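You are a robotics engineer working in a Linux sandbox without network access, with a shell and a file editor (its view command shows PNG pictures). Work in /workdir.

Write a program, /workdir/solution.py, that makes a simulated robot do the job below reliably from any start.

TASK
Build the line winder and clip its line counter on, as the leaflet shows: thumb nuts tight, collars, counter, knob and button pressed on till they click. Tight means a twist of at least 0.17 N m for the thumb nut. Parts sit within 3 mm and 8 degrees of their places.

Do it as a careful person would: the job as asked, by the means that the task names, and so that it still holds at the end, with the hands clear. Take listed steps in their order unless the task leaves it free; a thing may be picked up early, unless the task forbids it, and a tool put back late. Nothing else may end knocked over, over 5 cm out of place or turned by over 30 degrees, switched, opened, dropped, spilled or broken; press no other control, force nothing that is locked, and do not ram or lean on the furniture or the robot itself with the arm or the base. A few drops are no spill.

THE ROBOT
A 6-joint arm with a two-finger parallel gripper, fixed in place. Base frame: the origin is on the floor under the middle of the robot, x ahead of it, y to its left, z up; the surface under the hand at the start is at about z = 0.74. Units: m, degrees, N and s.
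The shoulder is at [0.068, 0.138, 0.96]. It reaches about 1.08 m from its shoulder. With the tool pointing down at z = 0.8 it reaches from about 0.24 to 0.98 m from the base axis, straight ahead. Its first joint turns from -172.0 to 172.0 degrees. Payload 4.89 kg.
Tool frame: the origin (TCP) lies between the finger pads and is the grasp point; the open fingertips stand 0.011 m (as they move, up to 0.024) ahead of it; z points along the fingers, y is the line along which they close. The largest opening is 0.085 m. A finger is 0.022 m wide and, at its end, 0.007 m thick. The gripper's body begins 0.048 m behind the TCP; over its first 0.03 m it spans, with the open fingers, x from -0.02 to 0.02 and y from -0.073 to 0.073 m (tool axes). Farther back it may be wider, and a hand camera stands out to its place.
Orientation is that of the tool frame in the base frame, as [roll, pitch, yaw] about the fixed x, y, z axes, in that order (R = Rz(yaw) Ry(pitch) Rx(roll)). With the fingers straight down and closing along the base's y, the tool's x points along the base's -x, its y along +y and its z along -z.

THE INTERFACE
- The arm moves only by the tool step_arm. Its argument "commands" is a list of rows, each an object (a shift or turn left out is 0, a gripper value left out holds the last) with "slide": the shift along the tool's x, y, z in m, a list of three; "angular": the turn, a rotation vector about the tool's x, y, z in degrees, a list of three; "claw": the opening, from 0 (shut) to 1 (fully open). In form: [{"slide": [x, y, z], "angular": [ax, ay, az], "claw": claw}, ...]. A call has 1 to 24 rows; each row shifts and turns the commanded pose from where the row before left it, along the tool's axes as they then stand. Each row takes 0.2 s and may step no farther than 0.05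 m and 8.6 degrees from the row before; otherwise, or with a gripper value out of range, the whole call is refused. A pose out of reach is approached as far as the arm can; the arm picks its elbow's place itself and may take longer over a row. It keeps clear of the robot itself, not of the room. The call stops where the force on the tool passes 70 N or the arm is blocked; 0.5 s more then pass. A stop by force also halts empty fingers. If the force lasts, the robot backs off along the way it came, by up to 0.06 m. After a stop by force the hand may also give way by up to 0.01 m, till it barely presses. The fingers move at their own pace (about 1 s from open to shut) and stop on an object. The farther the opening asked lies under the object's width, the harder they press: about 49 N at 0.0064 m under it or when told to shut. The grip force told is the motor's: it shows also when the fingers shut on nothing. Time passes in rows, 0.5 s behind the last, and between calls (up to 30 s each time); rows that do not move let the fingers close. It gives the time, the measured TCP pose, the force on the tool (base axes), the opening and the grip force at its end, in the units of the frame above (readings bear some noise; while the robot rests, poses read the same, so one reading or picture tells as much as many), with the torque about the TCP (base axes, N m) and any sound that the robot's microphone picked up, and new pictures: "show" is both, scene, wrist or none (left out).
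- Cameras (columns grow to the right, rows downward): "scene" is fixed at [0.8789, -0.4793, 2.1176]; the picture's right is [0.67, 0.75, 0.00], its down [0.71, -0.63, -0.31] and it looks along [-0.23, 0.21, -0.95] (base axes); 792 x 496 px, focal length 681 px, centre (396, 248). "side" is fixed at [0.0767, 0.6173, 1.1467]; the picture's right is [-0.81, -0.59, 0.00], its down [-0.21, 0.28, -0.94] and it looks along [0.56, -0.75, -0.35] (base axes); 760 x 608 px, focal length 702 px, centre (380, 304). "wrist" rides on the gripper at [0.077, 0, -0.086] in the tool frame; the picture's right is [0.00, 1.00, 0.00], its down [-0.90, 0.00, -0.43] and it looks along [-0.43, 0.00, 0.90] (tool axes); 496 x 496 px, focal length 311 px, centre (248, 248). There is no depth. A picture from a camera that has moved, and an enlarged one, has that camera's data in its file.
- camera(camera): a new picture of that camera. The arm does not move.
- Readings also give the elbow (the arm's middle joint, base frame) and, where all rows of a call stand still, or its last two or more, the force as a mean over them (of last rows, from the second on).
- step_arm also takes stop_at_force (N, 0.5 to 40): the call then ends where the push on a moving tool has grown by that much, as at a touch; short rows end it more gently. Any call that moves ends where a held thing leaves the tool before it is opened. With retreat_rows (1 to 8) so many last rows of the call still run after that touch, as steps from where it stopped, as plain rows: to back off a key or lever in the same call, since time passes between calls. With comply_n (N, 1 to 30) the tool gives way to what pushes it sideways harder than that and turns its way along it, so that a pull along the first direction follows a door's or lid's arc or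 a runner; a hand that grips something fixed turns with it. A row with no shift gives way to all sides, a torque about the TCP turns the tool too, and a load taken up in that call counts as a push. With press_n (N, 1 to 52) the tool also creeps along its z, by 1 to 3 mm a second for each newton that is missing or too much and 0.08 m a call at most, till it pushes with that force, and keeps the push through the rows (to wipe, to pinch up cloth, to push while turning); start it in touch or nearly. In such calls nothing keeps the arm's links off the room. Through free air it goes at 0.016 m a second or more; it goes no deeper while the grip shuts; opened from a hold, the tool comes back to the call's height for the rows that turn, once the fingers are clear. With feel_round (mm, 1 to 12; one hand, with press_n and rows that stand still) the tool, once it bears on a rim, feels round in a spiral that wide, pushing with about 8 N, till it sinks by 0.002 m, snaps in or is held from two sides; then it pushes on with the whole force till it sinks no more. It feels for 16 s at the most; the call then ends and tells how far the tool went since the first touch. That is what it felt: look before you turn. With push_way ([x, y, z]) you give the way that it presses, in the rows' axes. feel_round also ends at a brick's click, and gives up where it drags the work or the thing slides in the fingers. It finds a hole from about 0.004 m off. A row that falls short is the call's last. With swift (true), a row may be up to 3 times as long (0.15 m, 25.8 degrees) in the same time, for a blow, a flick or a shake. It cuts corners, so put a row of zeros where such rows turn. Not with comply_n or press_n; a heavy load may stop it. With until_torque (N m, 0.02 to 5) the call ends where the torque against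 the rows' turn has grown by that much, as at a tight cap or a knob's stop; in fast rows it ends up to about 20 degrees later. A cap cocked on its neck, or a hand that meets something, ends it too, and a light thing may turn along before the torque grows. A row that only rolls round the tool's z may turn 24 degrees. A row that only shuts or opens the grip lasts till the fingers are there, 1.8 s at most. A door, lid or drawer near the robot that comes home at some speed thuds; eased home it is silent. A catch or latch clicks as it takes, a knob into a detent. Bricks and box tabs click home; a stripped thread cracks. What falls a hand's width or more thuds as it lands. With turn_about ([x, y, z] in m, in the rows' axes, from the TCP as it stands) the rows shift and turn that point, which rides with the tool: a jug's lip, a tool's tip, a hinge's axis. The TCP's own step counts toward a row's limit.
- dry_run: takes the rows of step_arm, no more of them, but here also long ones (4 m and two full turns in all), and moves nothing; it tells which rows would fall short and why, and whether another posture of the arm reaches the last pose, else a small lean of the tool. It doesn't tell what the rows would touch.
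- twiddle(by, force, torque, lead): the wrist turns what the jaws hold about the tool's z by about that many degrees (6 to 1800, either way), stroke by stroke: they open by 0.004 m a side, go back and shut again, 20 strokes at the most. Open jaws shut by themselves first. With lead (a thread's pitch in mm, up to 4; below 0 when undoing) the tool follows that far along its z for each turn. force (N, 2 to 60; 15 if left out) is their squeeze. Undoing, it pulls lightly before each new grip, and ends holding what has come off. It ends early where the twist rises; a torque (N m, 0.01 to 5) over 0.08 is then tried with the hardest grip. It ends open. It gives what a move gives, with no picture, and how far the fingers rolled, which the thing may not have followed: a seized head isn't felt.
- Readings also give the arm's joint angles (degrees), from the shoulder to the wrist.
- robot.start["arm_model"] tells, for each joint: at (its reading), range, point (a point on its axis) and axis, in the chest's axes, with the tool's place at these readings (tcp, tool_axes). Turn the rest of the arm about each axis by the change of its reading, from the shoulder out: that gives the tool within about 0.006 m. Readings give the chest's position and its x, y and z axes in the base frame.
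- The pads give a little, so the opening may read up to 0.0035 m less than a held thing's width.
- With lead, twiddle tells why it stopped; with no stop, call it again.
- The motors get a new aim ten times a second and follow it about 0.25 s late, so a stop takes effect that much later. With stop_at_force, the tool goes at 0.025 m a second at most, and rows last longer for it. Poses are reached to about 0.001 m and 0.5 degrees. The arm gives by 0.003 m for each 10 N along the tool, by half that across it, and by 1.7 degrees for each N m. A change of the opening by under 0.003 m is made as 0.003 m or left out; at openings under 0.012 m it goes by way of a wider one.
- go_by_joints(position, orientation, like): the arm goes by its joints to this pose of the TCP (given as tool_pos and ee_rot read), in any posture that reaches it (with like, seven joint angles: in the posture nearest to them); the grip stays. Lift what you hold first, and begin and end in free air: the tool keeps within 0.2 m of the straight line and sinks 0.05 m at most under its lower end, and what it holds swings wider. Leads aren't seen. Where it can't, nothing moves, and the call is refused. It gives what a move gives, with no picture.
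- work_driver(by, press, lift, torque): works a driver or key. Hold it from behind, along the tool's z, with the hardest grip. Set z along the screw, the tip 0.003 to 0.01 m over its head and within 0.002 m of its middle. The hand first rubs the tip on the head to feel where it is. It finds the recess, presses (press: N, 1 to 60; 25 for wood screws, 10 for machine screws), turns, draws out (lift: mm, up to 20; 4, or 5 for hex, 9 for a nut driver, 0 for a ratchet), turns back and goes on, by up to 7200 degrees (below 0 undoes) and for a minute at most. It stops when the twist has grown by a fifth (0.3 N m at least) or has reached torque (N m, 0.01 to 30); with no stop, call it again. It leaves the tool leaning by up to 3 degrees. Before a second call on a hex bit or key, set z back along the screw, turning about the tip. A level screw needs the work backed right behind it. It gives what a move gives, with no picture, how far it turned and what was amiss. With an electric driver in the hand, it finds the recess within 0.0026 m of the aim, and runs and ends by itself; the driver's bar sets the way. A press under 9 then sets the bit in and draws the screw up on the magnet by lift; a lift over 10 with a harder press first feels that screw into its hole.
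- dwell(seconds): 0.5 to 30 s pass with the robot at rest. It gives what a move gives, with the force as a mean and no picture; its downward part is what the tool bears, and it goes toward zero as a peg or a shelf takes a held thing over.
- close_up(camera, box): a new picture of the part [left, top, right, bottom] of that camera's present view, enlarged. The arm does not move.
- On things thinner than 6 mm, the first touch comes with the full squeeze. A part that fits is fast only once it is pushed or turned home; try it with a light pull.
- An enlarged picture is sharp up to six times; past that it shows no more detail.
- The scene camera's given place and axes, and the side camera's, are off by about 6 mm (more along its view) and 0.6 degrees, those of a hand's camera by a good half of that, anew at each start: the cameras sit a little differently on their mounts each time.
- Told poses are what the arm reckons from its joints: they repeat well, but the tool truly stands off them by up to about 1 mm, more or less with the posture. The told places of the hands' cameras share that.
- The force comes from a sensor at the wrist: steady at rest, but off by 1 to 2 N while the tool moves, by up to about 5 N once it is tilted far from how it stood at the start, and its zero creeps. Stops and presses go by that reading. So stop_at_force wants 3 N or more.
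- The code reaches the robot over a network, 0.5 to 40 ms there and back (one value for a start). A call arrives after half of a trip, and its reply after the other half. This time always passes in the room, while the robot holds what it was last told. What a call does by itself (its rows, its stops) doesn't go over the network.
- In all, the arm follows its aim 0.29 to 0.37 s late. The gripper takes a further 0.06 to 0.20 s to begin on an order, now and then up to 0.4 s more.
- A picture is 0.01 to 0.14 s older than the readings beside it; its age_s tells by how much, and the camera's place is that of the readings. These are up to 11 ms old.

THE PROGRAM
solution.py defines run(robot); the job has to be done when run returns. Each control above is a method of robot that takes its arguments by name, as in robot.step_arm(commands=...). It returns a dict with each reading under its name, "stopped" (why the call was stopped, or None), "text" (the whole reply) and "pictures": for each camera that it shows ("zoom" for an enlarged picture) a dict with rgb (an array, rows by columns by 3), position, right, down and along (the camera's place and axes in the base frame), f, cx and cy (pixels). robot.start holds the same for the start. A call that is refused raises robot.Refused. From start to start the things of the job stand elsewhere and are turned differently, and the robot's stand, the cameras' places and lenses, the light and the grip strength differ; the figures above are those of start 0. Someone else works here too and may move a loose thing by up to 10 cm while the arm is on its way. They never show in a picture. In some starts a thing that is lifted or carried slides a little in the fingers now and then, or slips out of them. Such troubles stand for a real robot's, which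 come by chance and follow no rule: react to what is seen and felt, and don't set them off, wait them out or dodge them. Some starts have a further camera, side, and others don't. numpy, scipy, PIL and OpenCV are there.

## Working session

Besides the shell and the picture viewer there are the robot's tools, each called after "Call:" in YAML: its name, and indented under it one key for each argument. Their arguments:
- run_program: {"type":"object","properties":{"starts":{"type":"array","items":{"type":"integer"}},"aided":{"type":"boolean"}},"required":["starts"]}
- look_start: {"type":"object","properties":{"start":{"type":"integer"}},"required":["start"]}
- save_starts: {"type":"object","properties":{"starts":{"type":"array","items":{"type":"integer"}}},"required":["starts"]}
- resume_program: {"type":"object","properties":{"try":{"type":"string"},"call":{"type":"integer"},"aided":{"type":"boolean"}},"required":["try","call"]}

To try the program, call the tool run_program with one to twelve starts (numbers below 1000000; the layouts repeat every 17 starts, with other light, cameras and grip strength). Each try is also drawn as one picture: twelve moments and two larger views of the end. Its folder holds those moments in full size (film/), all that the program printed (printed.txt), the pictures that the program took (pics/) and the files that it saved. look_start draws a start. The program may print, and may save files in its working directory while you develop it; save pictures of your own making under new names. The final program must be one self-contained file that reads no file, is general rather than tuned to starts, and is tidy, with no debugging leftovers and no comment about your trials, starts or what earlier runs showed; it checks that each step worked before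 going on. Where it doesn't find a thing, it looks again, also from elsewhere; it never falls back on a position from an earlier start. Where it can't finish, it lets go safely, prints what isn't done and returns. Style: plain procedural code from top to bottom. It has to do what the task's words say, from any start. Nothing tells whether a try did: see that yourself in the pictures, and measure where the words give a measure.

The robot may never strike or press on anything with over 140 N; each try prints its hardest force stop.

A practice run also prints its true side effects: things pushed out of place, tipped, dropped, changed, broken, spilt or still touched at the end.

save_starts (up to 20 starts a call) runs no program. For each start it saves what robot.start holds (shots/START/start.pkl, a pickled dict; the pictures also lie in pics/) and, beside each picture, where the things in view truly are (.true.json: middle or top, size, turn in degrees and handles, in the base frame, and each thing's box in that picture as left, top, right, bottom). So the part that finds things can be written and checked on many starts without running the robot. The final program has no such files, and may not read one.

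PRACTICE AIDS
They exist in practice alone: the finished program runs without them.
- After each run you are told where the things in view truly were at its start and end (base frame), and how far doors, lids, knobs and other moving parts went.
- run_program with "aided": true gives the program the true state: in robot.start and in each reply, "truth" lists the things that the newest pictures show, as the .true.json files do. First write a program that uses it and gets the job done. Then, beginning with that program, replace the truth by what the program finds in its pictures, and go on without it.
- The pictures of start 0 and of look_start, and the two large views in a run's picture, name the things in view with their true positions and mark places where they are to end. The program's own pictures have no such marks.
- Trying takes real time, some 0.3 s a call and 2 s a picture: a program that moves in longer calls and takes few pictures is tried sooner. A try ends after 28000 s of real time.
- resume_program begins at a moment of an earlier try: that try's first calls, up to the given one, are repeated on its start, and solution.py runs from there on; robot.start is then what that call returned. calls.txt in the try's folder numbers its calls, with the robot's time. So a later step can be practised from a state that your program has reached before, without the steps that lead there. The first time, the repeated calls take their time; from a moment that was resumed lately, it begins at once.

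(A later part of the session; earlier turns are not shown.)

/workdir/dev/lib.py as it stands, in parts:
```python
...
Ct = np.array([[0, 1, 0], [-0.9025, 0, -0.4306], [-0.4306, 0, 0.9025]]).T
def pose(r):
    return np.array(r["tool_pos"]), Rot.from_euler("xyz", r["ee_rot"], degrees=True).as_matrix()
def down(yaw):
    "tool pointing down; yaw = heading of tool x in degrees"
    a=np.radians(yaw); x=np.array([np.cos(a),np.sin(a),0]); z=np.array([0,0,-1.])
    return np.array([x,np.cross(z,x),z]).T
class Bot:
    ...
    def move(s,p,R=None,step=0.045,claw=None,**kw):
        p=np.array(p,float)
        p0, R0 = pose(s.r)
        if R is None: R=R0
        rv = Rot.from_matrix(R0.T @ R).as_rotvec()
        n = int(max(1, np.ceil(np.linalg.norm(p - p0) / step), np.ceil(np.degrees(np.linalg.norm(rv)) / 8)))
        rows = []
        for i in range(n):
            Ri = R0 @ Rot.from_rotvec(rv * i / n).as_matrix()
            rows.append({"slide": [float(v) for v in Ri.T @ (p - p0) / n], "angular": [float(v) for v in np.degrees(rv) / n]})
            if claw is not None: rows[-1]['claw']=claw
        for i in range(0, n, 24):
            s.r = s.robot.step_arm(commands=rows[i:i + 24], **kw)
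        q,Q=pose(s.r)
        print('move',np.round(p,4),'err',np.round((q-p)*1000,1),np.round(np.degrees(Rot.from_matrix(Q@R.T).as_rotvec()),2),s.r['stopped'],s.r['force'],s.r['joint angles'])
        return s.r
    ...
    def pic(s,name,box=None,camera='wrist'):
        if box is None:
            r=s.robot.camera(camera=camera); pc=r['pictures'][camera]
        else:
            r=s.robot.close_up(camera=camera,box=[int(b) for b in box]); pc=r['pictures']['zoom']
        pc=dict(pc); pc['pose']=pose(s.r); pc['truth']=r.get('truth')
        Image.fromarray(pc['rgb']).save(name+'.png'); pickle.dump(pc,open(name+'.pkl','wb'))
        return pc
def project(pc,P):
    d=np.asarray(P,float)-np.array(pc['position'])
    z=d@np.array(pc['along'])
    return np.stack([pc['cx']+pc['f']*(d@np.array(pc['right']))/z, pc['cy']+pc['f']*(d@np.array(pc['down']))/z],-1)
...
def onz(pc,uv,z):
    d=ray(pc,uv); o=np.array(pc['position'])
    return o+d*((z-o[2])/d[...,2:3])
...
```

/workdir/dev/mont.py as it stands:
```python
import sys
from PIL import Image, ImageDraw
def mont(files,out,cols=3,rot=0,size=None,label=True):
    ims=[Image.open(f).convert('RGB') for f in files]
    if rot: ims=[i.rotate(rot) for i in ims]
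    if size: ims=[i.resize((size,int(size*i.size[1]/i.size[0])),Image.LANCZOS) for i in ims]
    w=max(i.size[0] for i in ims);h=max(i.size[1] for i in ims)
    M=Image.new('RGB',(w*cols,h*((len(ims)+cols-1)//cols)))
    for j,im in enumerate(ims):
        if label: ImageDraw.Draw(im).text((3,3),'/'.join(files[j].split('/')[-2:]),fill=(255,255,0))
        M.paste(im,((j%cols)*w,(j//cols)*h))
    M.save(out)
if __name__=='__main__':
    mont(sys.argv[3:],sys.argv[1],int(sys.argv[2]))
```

View /workdir/m1.png

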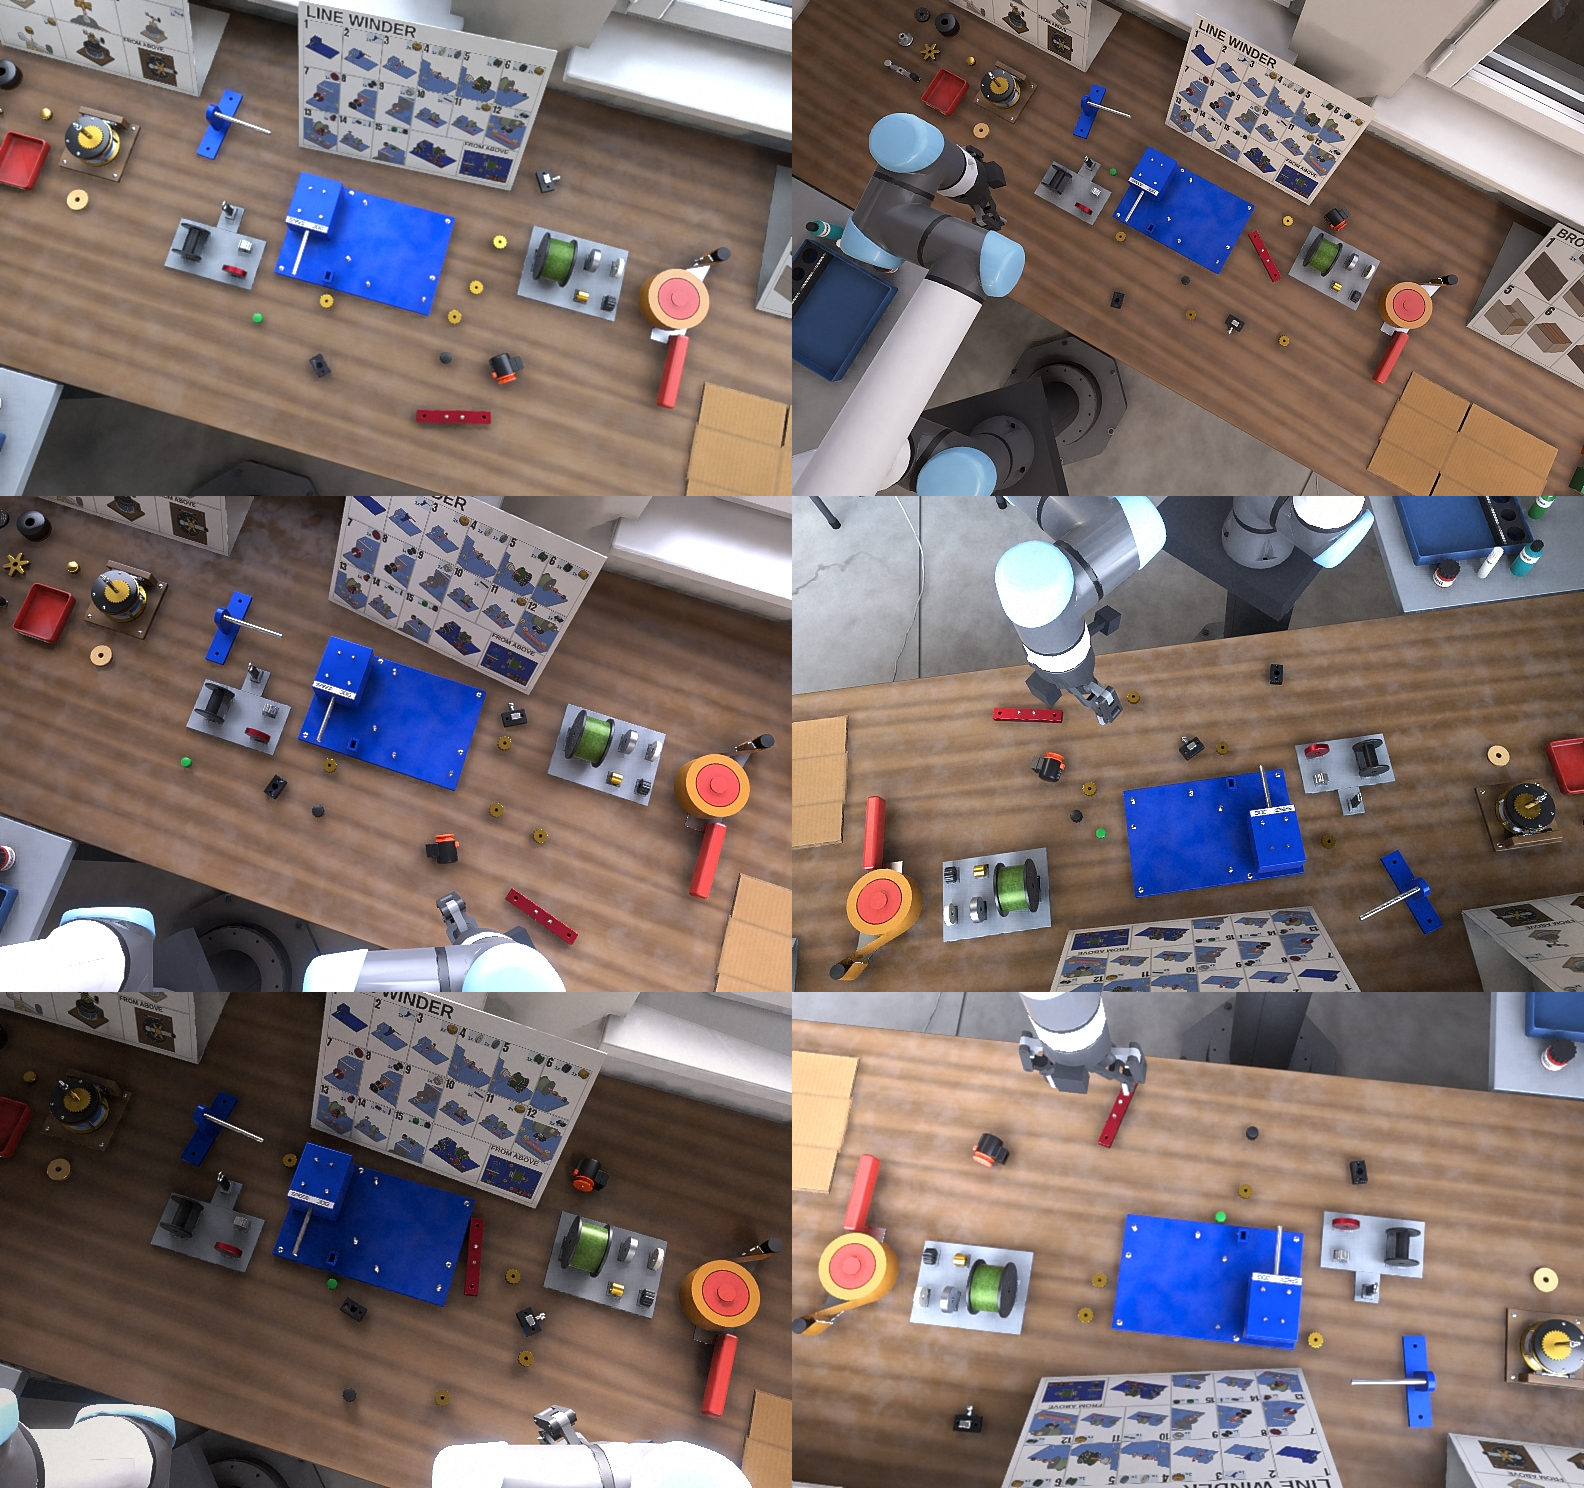

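View /workdir/m2.png

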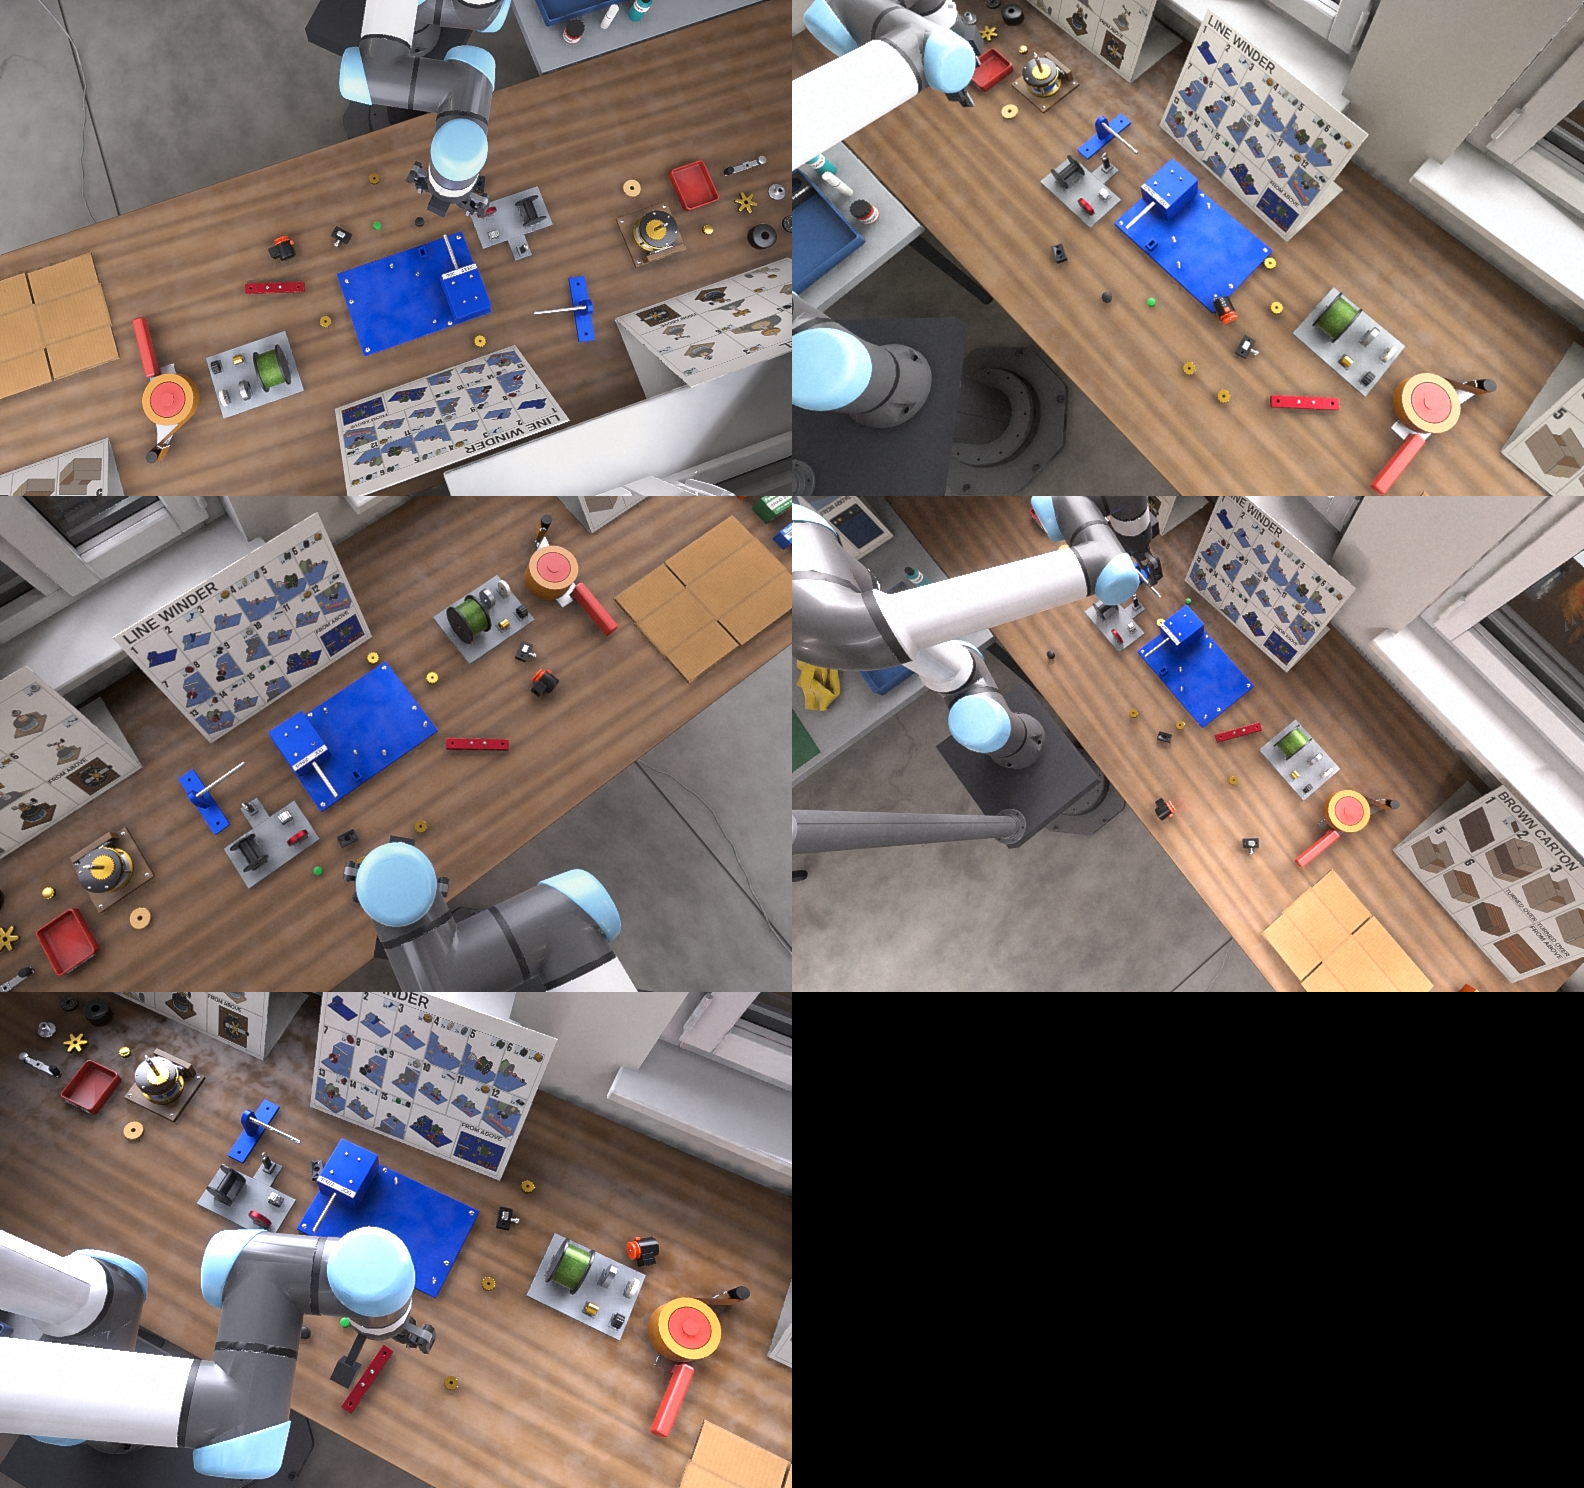

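```bash
cd /workdir; python3 - <<'EOF'
import sys,json; sys.path.insert(0,'/workdir/dev')
from lib import *
s=json.load(open('/workdir/start0/pics/000_scene.json'))
for n,uv,z in [('btn',(380,166),.75),('knob',(357,287),.75),('nut',(404,190),.75),('nut',(327,261),.75),('nutT',(387,323),.75),('nutT',(458,102),.75),('c',(362,243),.748),('c',(422,308),.748),('c',(463,160),.748),('c',(525,222),.748)]:
    print(n,onz(s,uv,z).round(3))
EOF
cat > solution.py <<'EOF'
import sys; sys.path.insert(0,'/workdir/dev')
from lib import *
def run(robot):
    b=Bot(robot)
    def shot(name,c,rad,az,el,dist=0.2,full=False):
        c=np.array(c); a,e=np.radians([az,el])
        d=np.array([np.cos(a)*np.cos(e),np.sin(a)*np.cos(e),np.sin(e)])
        cam=c+d*dist
        # tool tilted only as far as needed
        h=-np.array([np.cos(a),np.sin(a),0])
        tilt=max(0,(90-el)-25)
        R=Rot.from_rotvec(np.cross(h,[0,0,1])*np.radians(tilt)).as_matrix()@down(az)
        p=cam-R@np.array([0.077,0,-0.086])
        p0,R0=pose(b.r)
        y0=np.degrees(np.arctan2(R0[1,0],R0[0,0]))%360
        b.move([p0[0],p0[1],max(p0[2],0.96)],down(y0))
        for yy in np.linspace(y0,az,int(abs(az-y0)//120)+2)[1:-1]: b.move([p[0],p[1],max(p[2],0.96)],down(yy))
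        b.move([p[0],p[1],max(p[2],0.96)],down(az))
        b.move(p,R); b.r=robot.dwell(seconds=0.5)
        pc=dict(position=cam,right=R@Ct[:,0],down=R@Ct[:,1],along=R@Ct[:,2],f=311,cx=248,cy=248)
        if full: b.pic(name+'_full')
        for k,(cc,rr) in enumerate(rad):
            cc=np.array(cc if cc is not None else c)
            u,v=project(pc,cc); w=max(42,311*rr/((cc-cam)@pc['along']))
            u=np.clip(u,w,496-w); v=np.clip(v,w,496-w)
            b.pic(f'{name}_{k}',[u-w,v-w,u+w,v+w])
    for az,el in [(180,90),(180,45),(90,60),(270,60)]:
        t=f'_{az}_{el}'
        shot('base'+t,[0.56,-0.06,0.76],[(None,0.17)],az,el,0.30,full=True)
        shot('up'+t,[0.629,0.211,0.775],[(None,0.085)],az,el,0.25)
        shot('rackA'+t,[0.49,0.18,0.76],[(None,0.095),([0.562,0.182,0.779],0.04),([0.48,0.135,0.76],0.045),([0.486,0.228,0.773],0.045)],az,el,0.22)
        shot('block'+t,[0.609,0.11,0.747],[(None,0.028)],az,el,0.24)
        shot('nut'+t,[0.642,-0.301,0.747],[(None,0.02)],az,el,0.2)
        shot('counter'+t,[0.367,-0.263,0.758],[(None,0.04)],az,el,0.2)
        shot('rail'+t,[0.44,-0.479,0.752],[(None,0.075)],az,el,0.2)
        shot('rackB'+t,[0.625,-0.48,0.77],[(None,0.1),([0.62,-0.52,0.76],0.06)],az,el,0.24)
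        shot('shoe'+t,[0.844,-0.407,0.751],[(None,0.032)],az,el,0.2)
EOF
```

```text
btn [ 0.378 -0.08   0.75 ]
knob [ 0.553 -0.297  0.75 ]
nut [ 0.455 -0.079  0.75 ]
nut [ 0.468 -0.307  0.75 ]
nutT [ 0.651 -0.301  0.75 ]
nutT [0.376 0.158 0.75 ]
c [ 0.486 -0.226  0.748]
c [ 0.675 -0.226  0.748]
c [0.488 0.067 0.748]
c [0.682 0.066 0.748]
```

```bash
cd /workdir; sed -i "s/        print('move',np.round/        if s.r['stopped'] or np.linalg.norm(q-p)>0.004: print('move',np.round/" dev/lib.py
```

```text
(no output)
```

Call:
run_program:
  starts: [0]

```text
start 0: the program ran to its end; ended at 212 s after 201 calls; force stops 0; side effects: none; picture: runs/004_start0/film.png
truly, at the start (base frame, m): axle upright middle [0.629, 0.211, 0.777], turned 85.0 degrees; brake hub middle [0.654, -0.496, 0.768], turned 0.0 degrees; felt washer middle [0.654, -0.544, 0.764], turned 0.0 degrees; braid spool middle [0.63, -0.422, 0.79], turned 0.0 degrees; brass spacer middle [0.586, -0.493, 0.756], turned 0.0 degrees; drive disc middle [0.456, 0.135, 0.769], turned -90.0 degrees; empty take-up spool middle [0.486, 0.228, 0.773], turned -90.0 degrees; counter rail middle [0.44, -0.479, 0.752], turned -130.0 degrees; counter shoe middle [0.844, -0.407, 0.751], turned 25.0 degrees; line guide middle [0.562, 0.182, 0.779], turned -90.0 degrees; tool block middle [0.609, 0.11, 0.747], turned -90.0 degrees; axle collar middle [0.586, -0.543, 0.759], turned 0.0 degrees; shaft collar middle [0.508, 0.135, 0.757], turned -90.0 degrees; clip-on line counter middle [0.367, -0.263, 0.758], turned 121.0 degrees; thumb nut middle [0.365, 0.154, 0.747], turned -165.0 degrees; thumb nut middle [0.642, -0.301, 0.747], turned -132.0 degrees
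truly, at the end (base frame, m): axle upright middle [0.629, 0.211, 0.777], turned 85.0 degrees; felt washer middle [0.654, -0.544, 0.764], turned 0.0 degrees; braid spool middle [0.63, -0.422, 0.79], turned 0.0 degrees; brass spacer middle [0.586, -0.493, 0.756], turned 0.0 degrees; drive disc middle [0.456, 0.135, 0.769], turned -90.0 degrees; empty take-up spool middle [0.486, 0.228, 0.773], turned -90.0 degrees; counter rail middle [0.44, -0.479, 0.752], turned -130.0 degrees; counter shoe middle [0.844, -0.407, 0.751], turned 25.0 degrees; line guide middle [0.562, 0.182, 0.779], turned -90.0 degrees; tool block middle [0.609, 0.11, 0.747], turned -90.0 degrees; axle collar middle [0.586, -0.543, 0.759], turned 0.0 degrees; shaft collar middle [0.508, 0.135, 0.757], turned -90.0 degrees; clip-on line counter middle [0.367, -0.263, 0.758], turned 121.0 degrees; thumb nut middle [0.365, 0.154, 0.747], turned -165.0 degrees; thumb nut middle [0.642, -0.301, 0.747], turned -132.0 degrees; thumb nut middle [0.447, -0.079, 0.747], turned 108.0 degrees
move [ 0.921 -0.407  0.96 ] err [-82.1 -26.6  -0.7] [-0.3 -0.1 -0.1] None [0.0, -0.7, 0.0] [-37.7, 70.9, 0.0, 4.0, 75.2, 90.2, -37.6]
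move [ 0.921 -0.407  0.865] err [-77.  -24.   86.3] [-0.3 -0.2 -0.1] None [0.5, -0.1, 0.2] [-37.4, 72.9, 0.0, 1.1, 74.4, 90.1, -37.3]
```

```bash
cd /workdir; R=runs/004_start0; python3 dev/mont.py m0.png 4 $R/base_*_0.png $R/up_*_0.png $R/rail_*_0.png;  python3 dev/mont.py m1.png 4 $R/counter_*_0.png $R/shoe_*_0.png $R/block_*_0.png
```

```text
(no output)
```

View /workdir/m0.png

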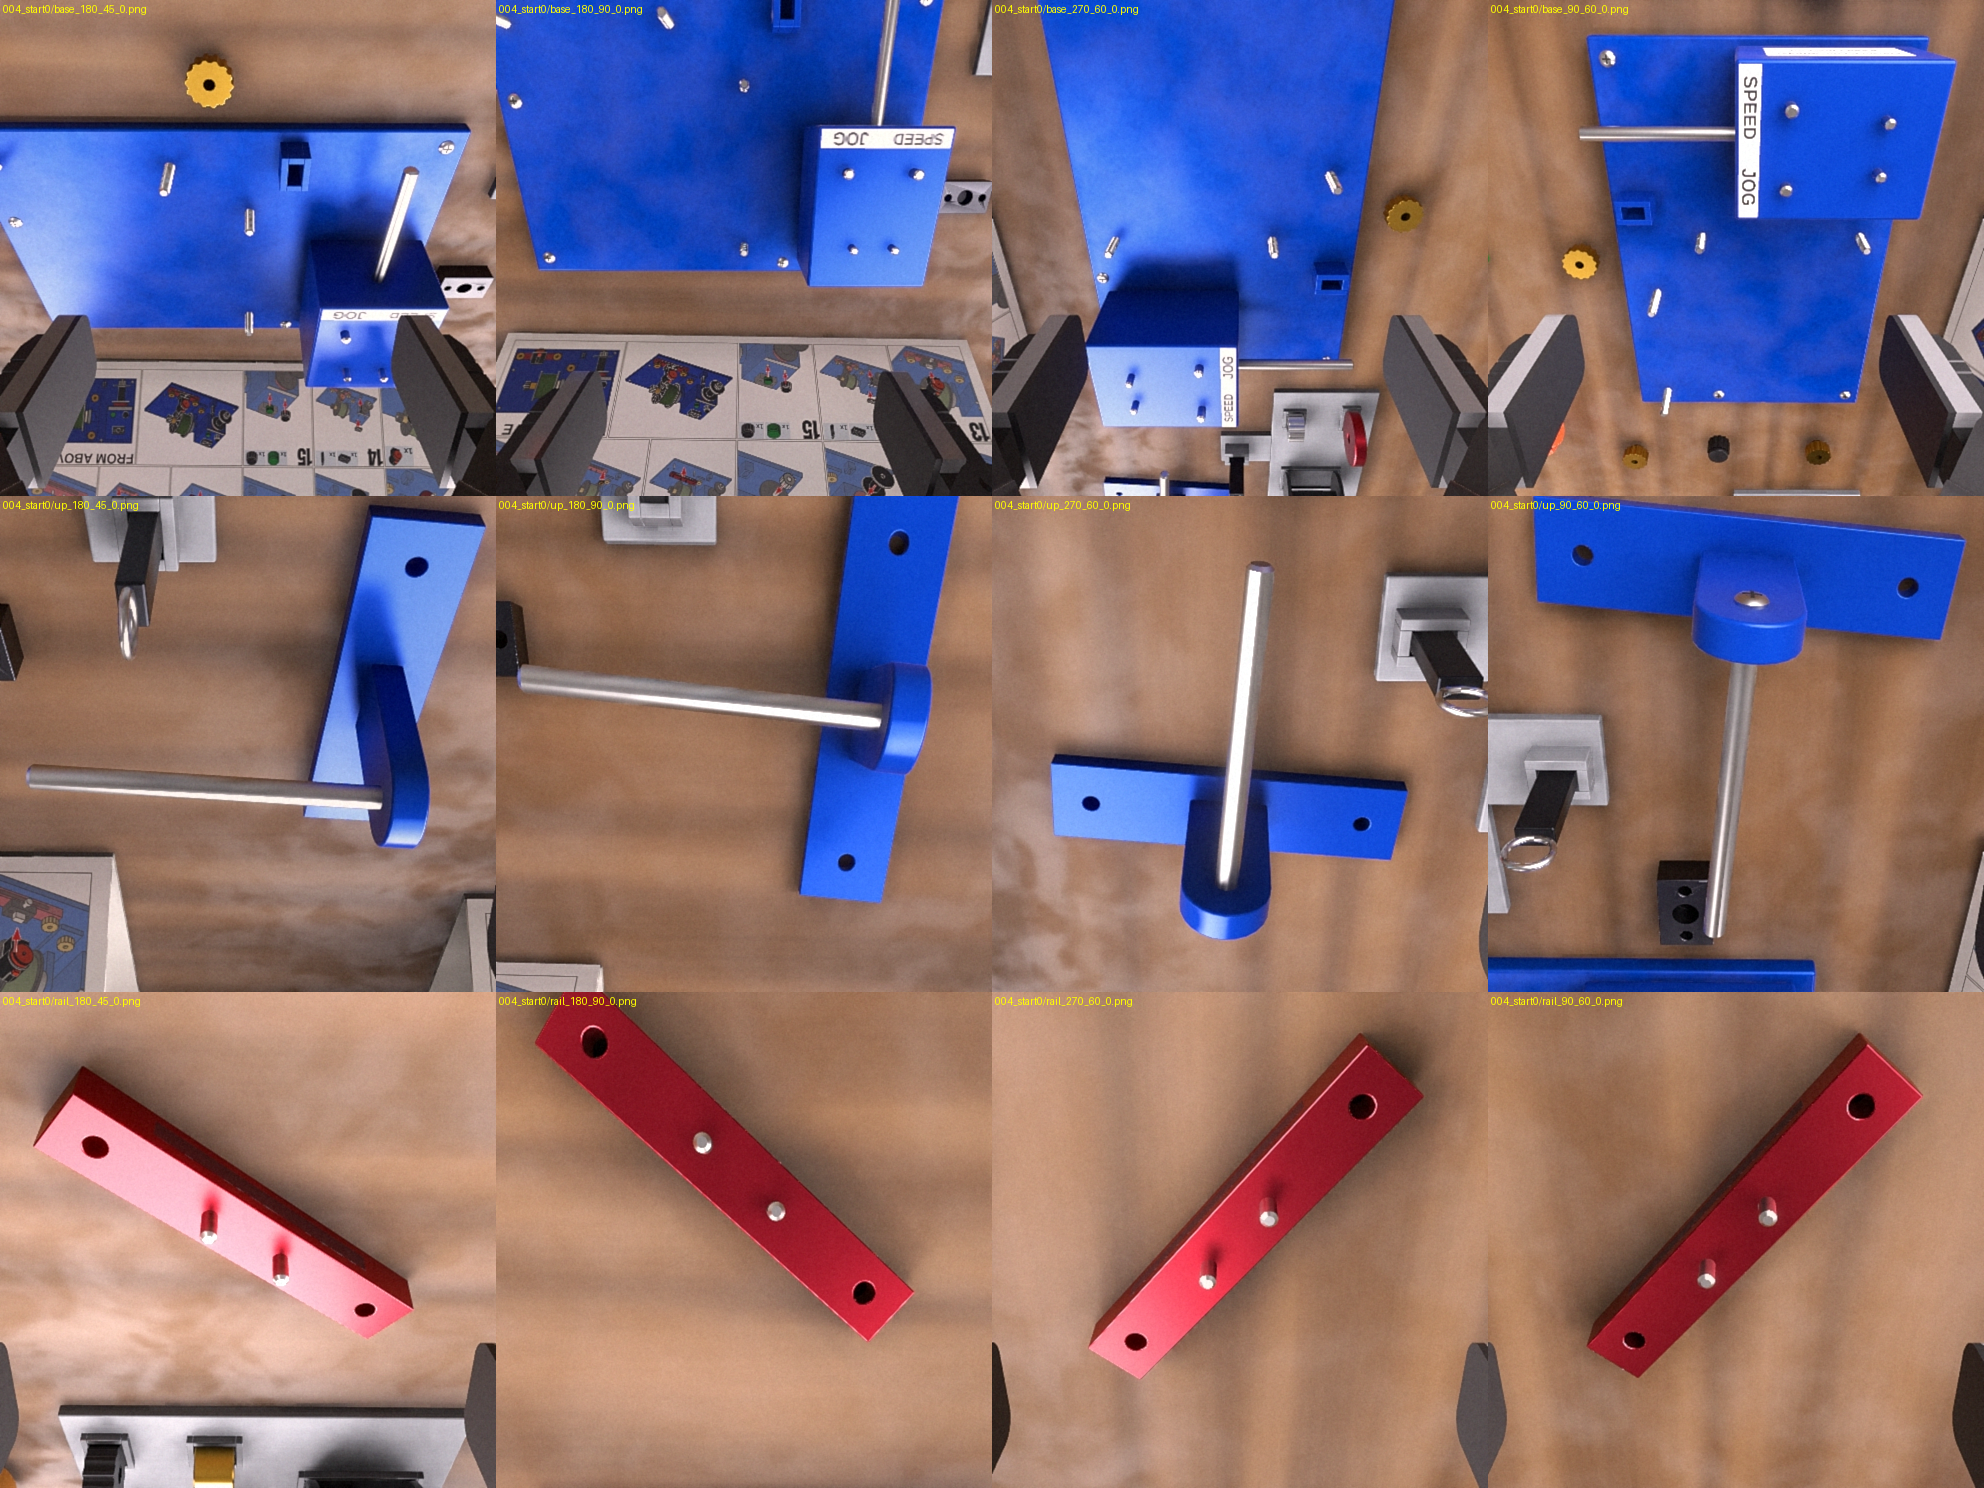

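View /workdir/m1.png

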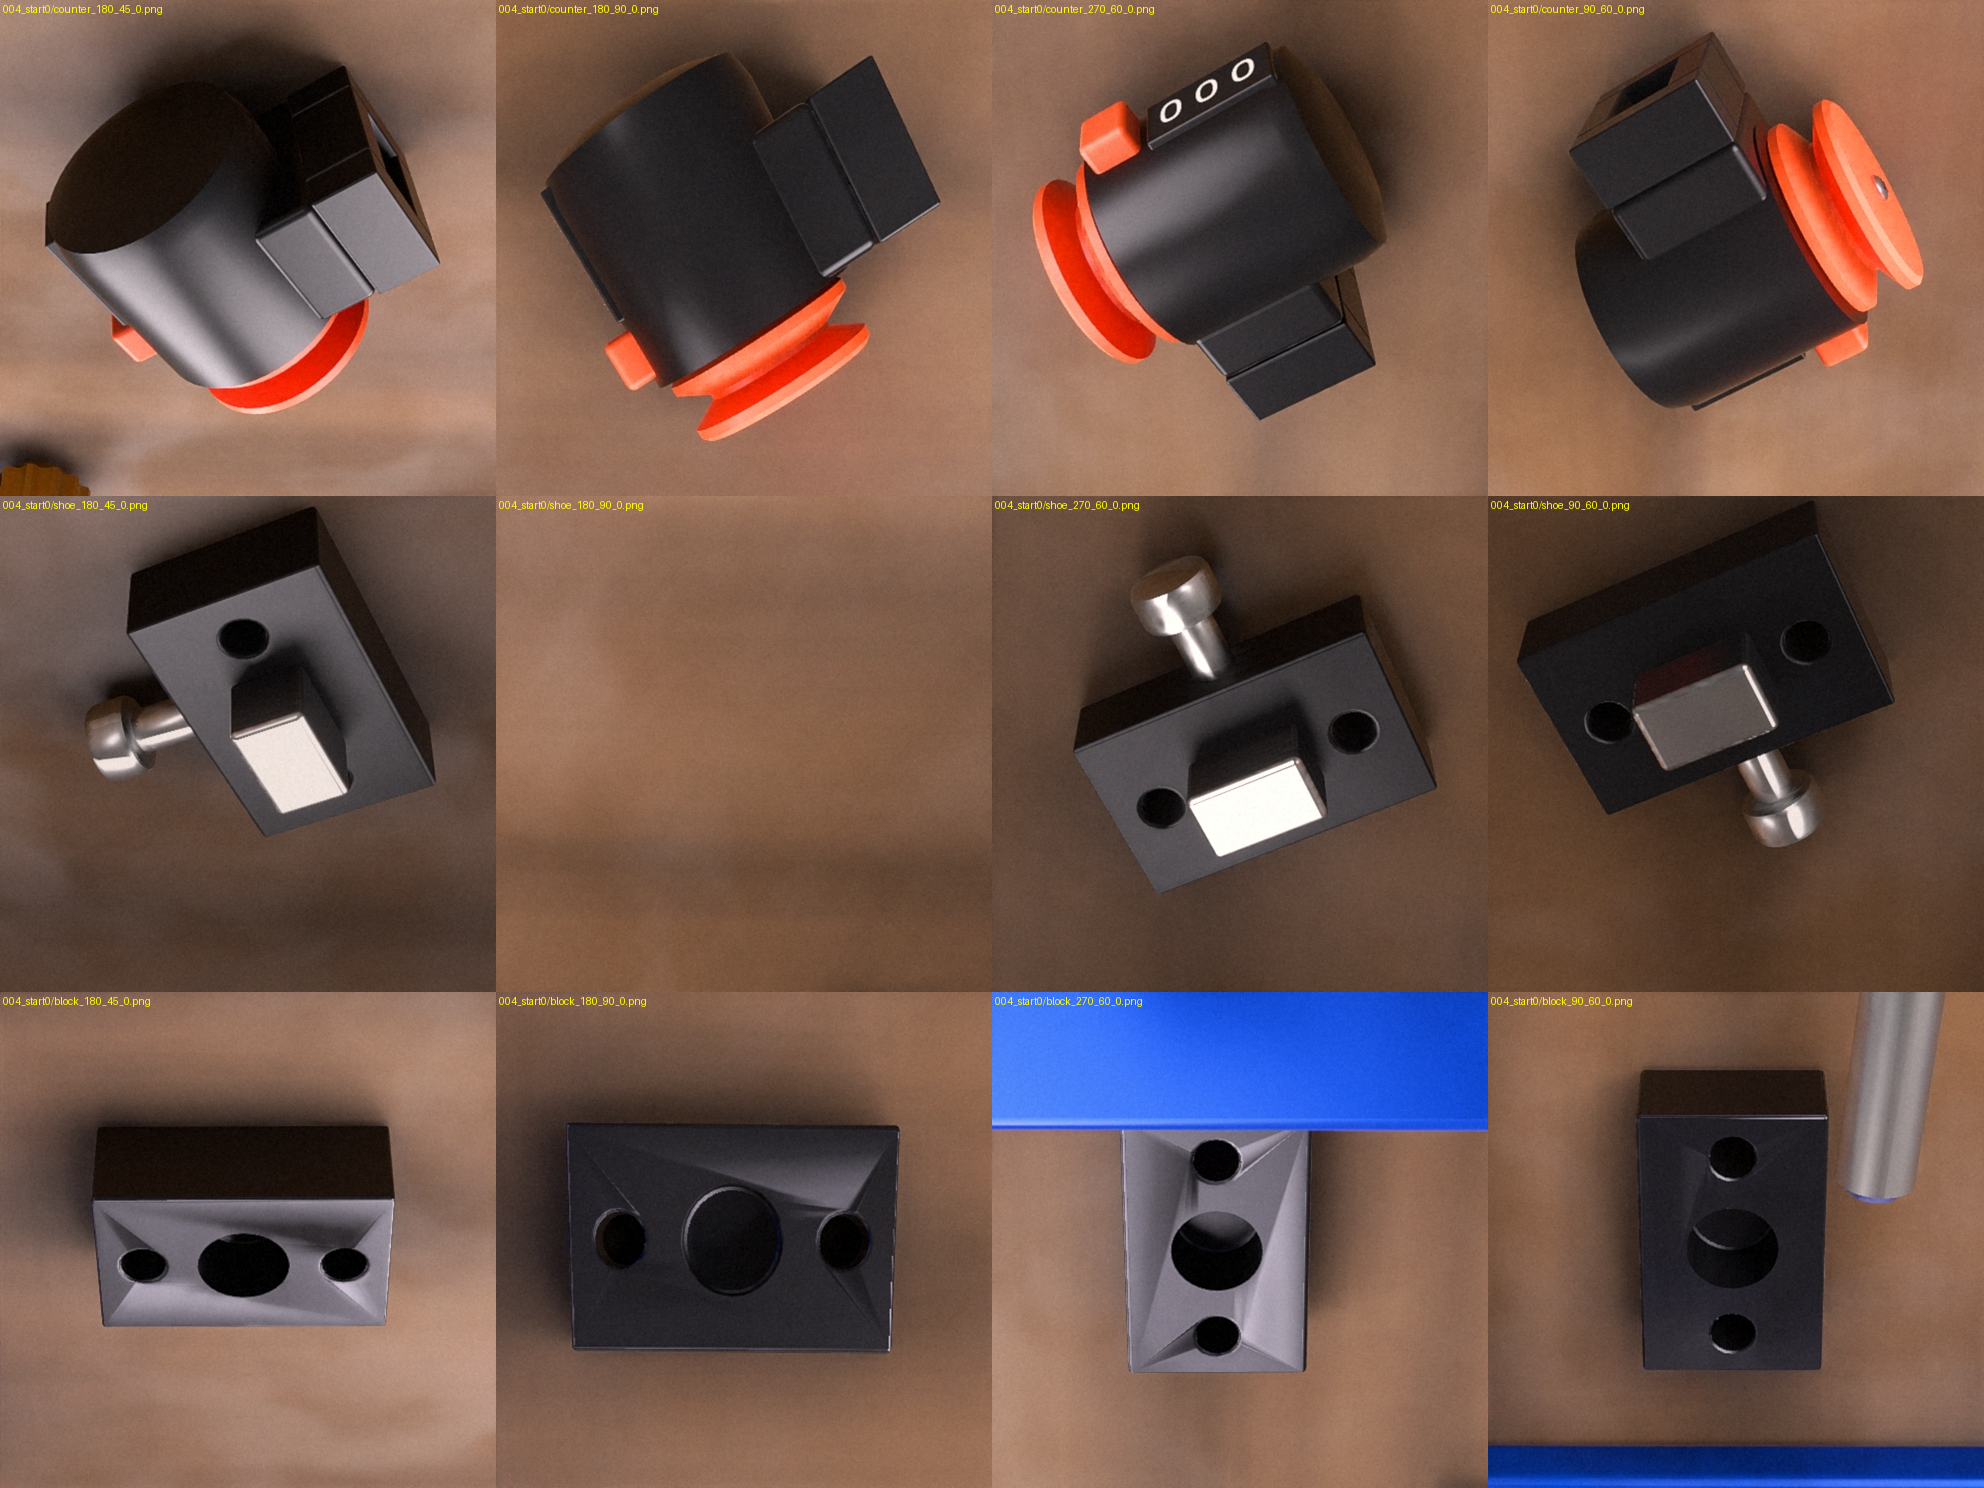

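```bash
cd /workdir; R=runs/004_start0; python3 dev/mont.py m0.png 4 $R/rackA_*_1.png $R/rackA_*_2.png $R/rackA_*_3.png;  python3 dev/mont.py m1.png 4 $R/rackB_*_0.png $R/rackB_*_1.png $R/nut_*_0.png
```

```text
(no output)
```

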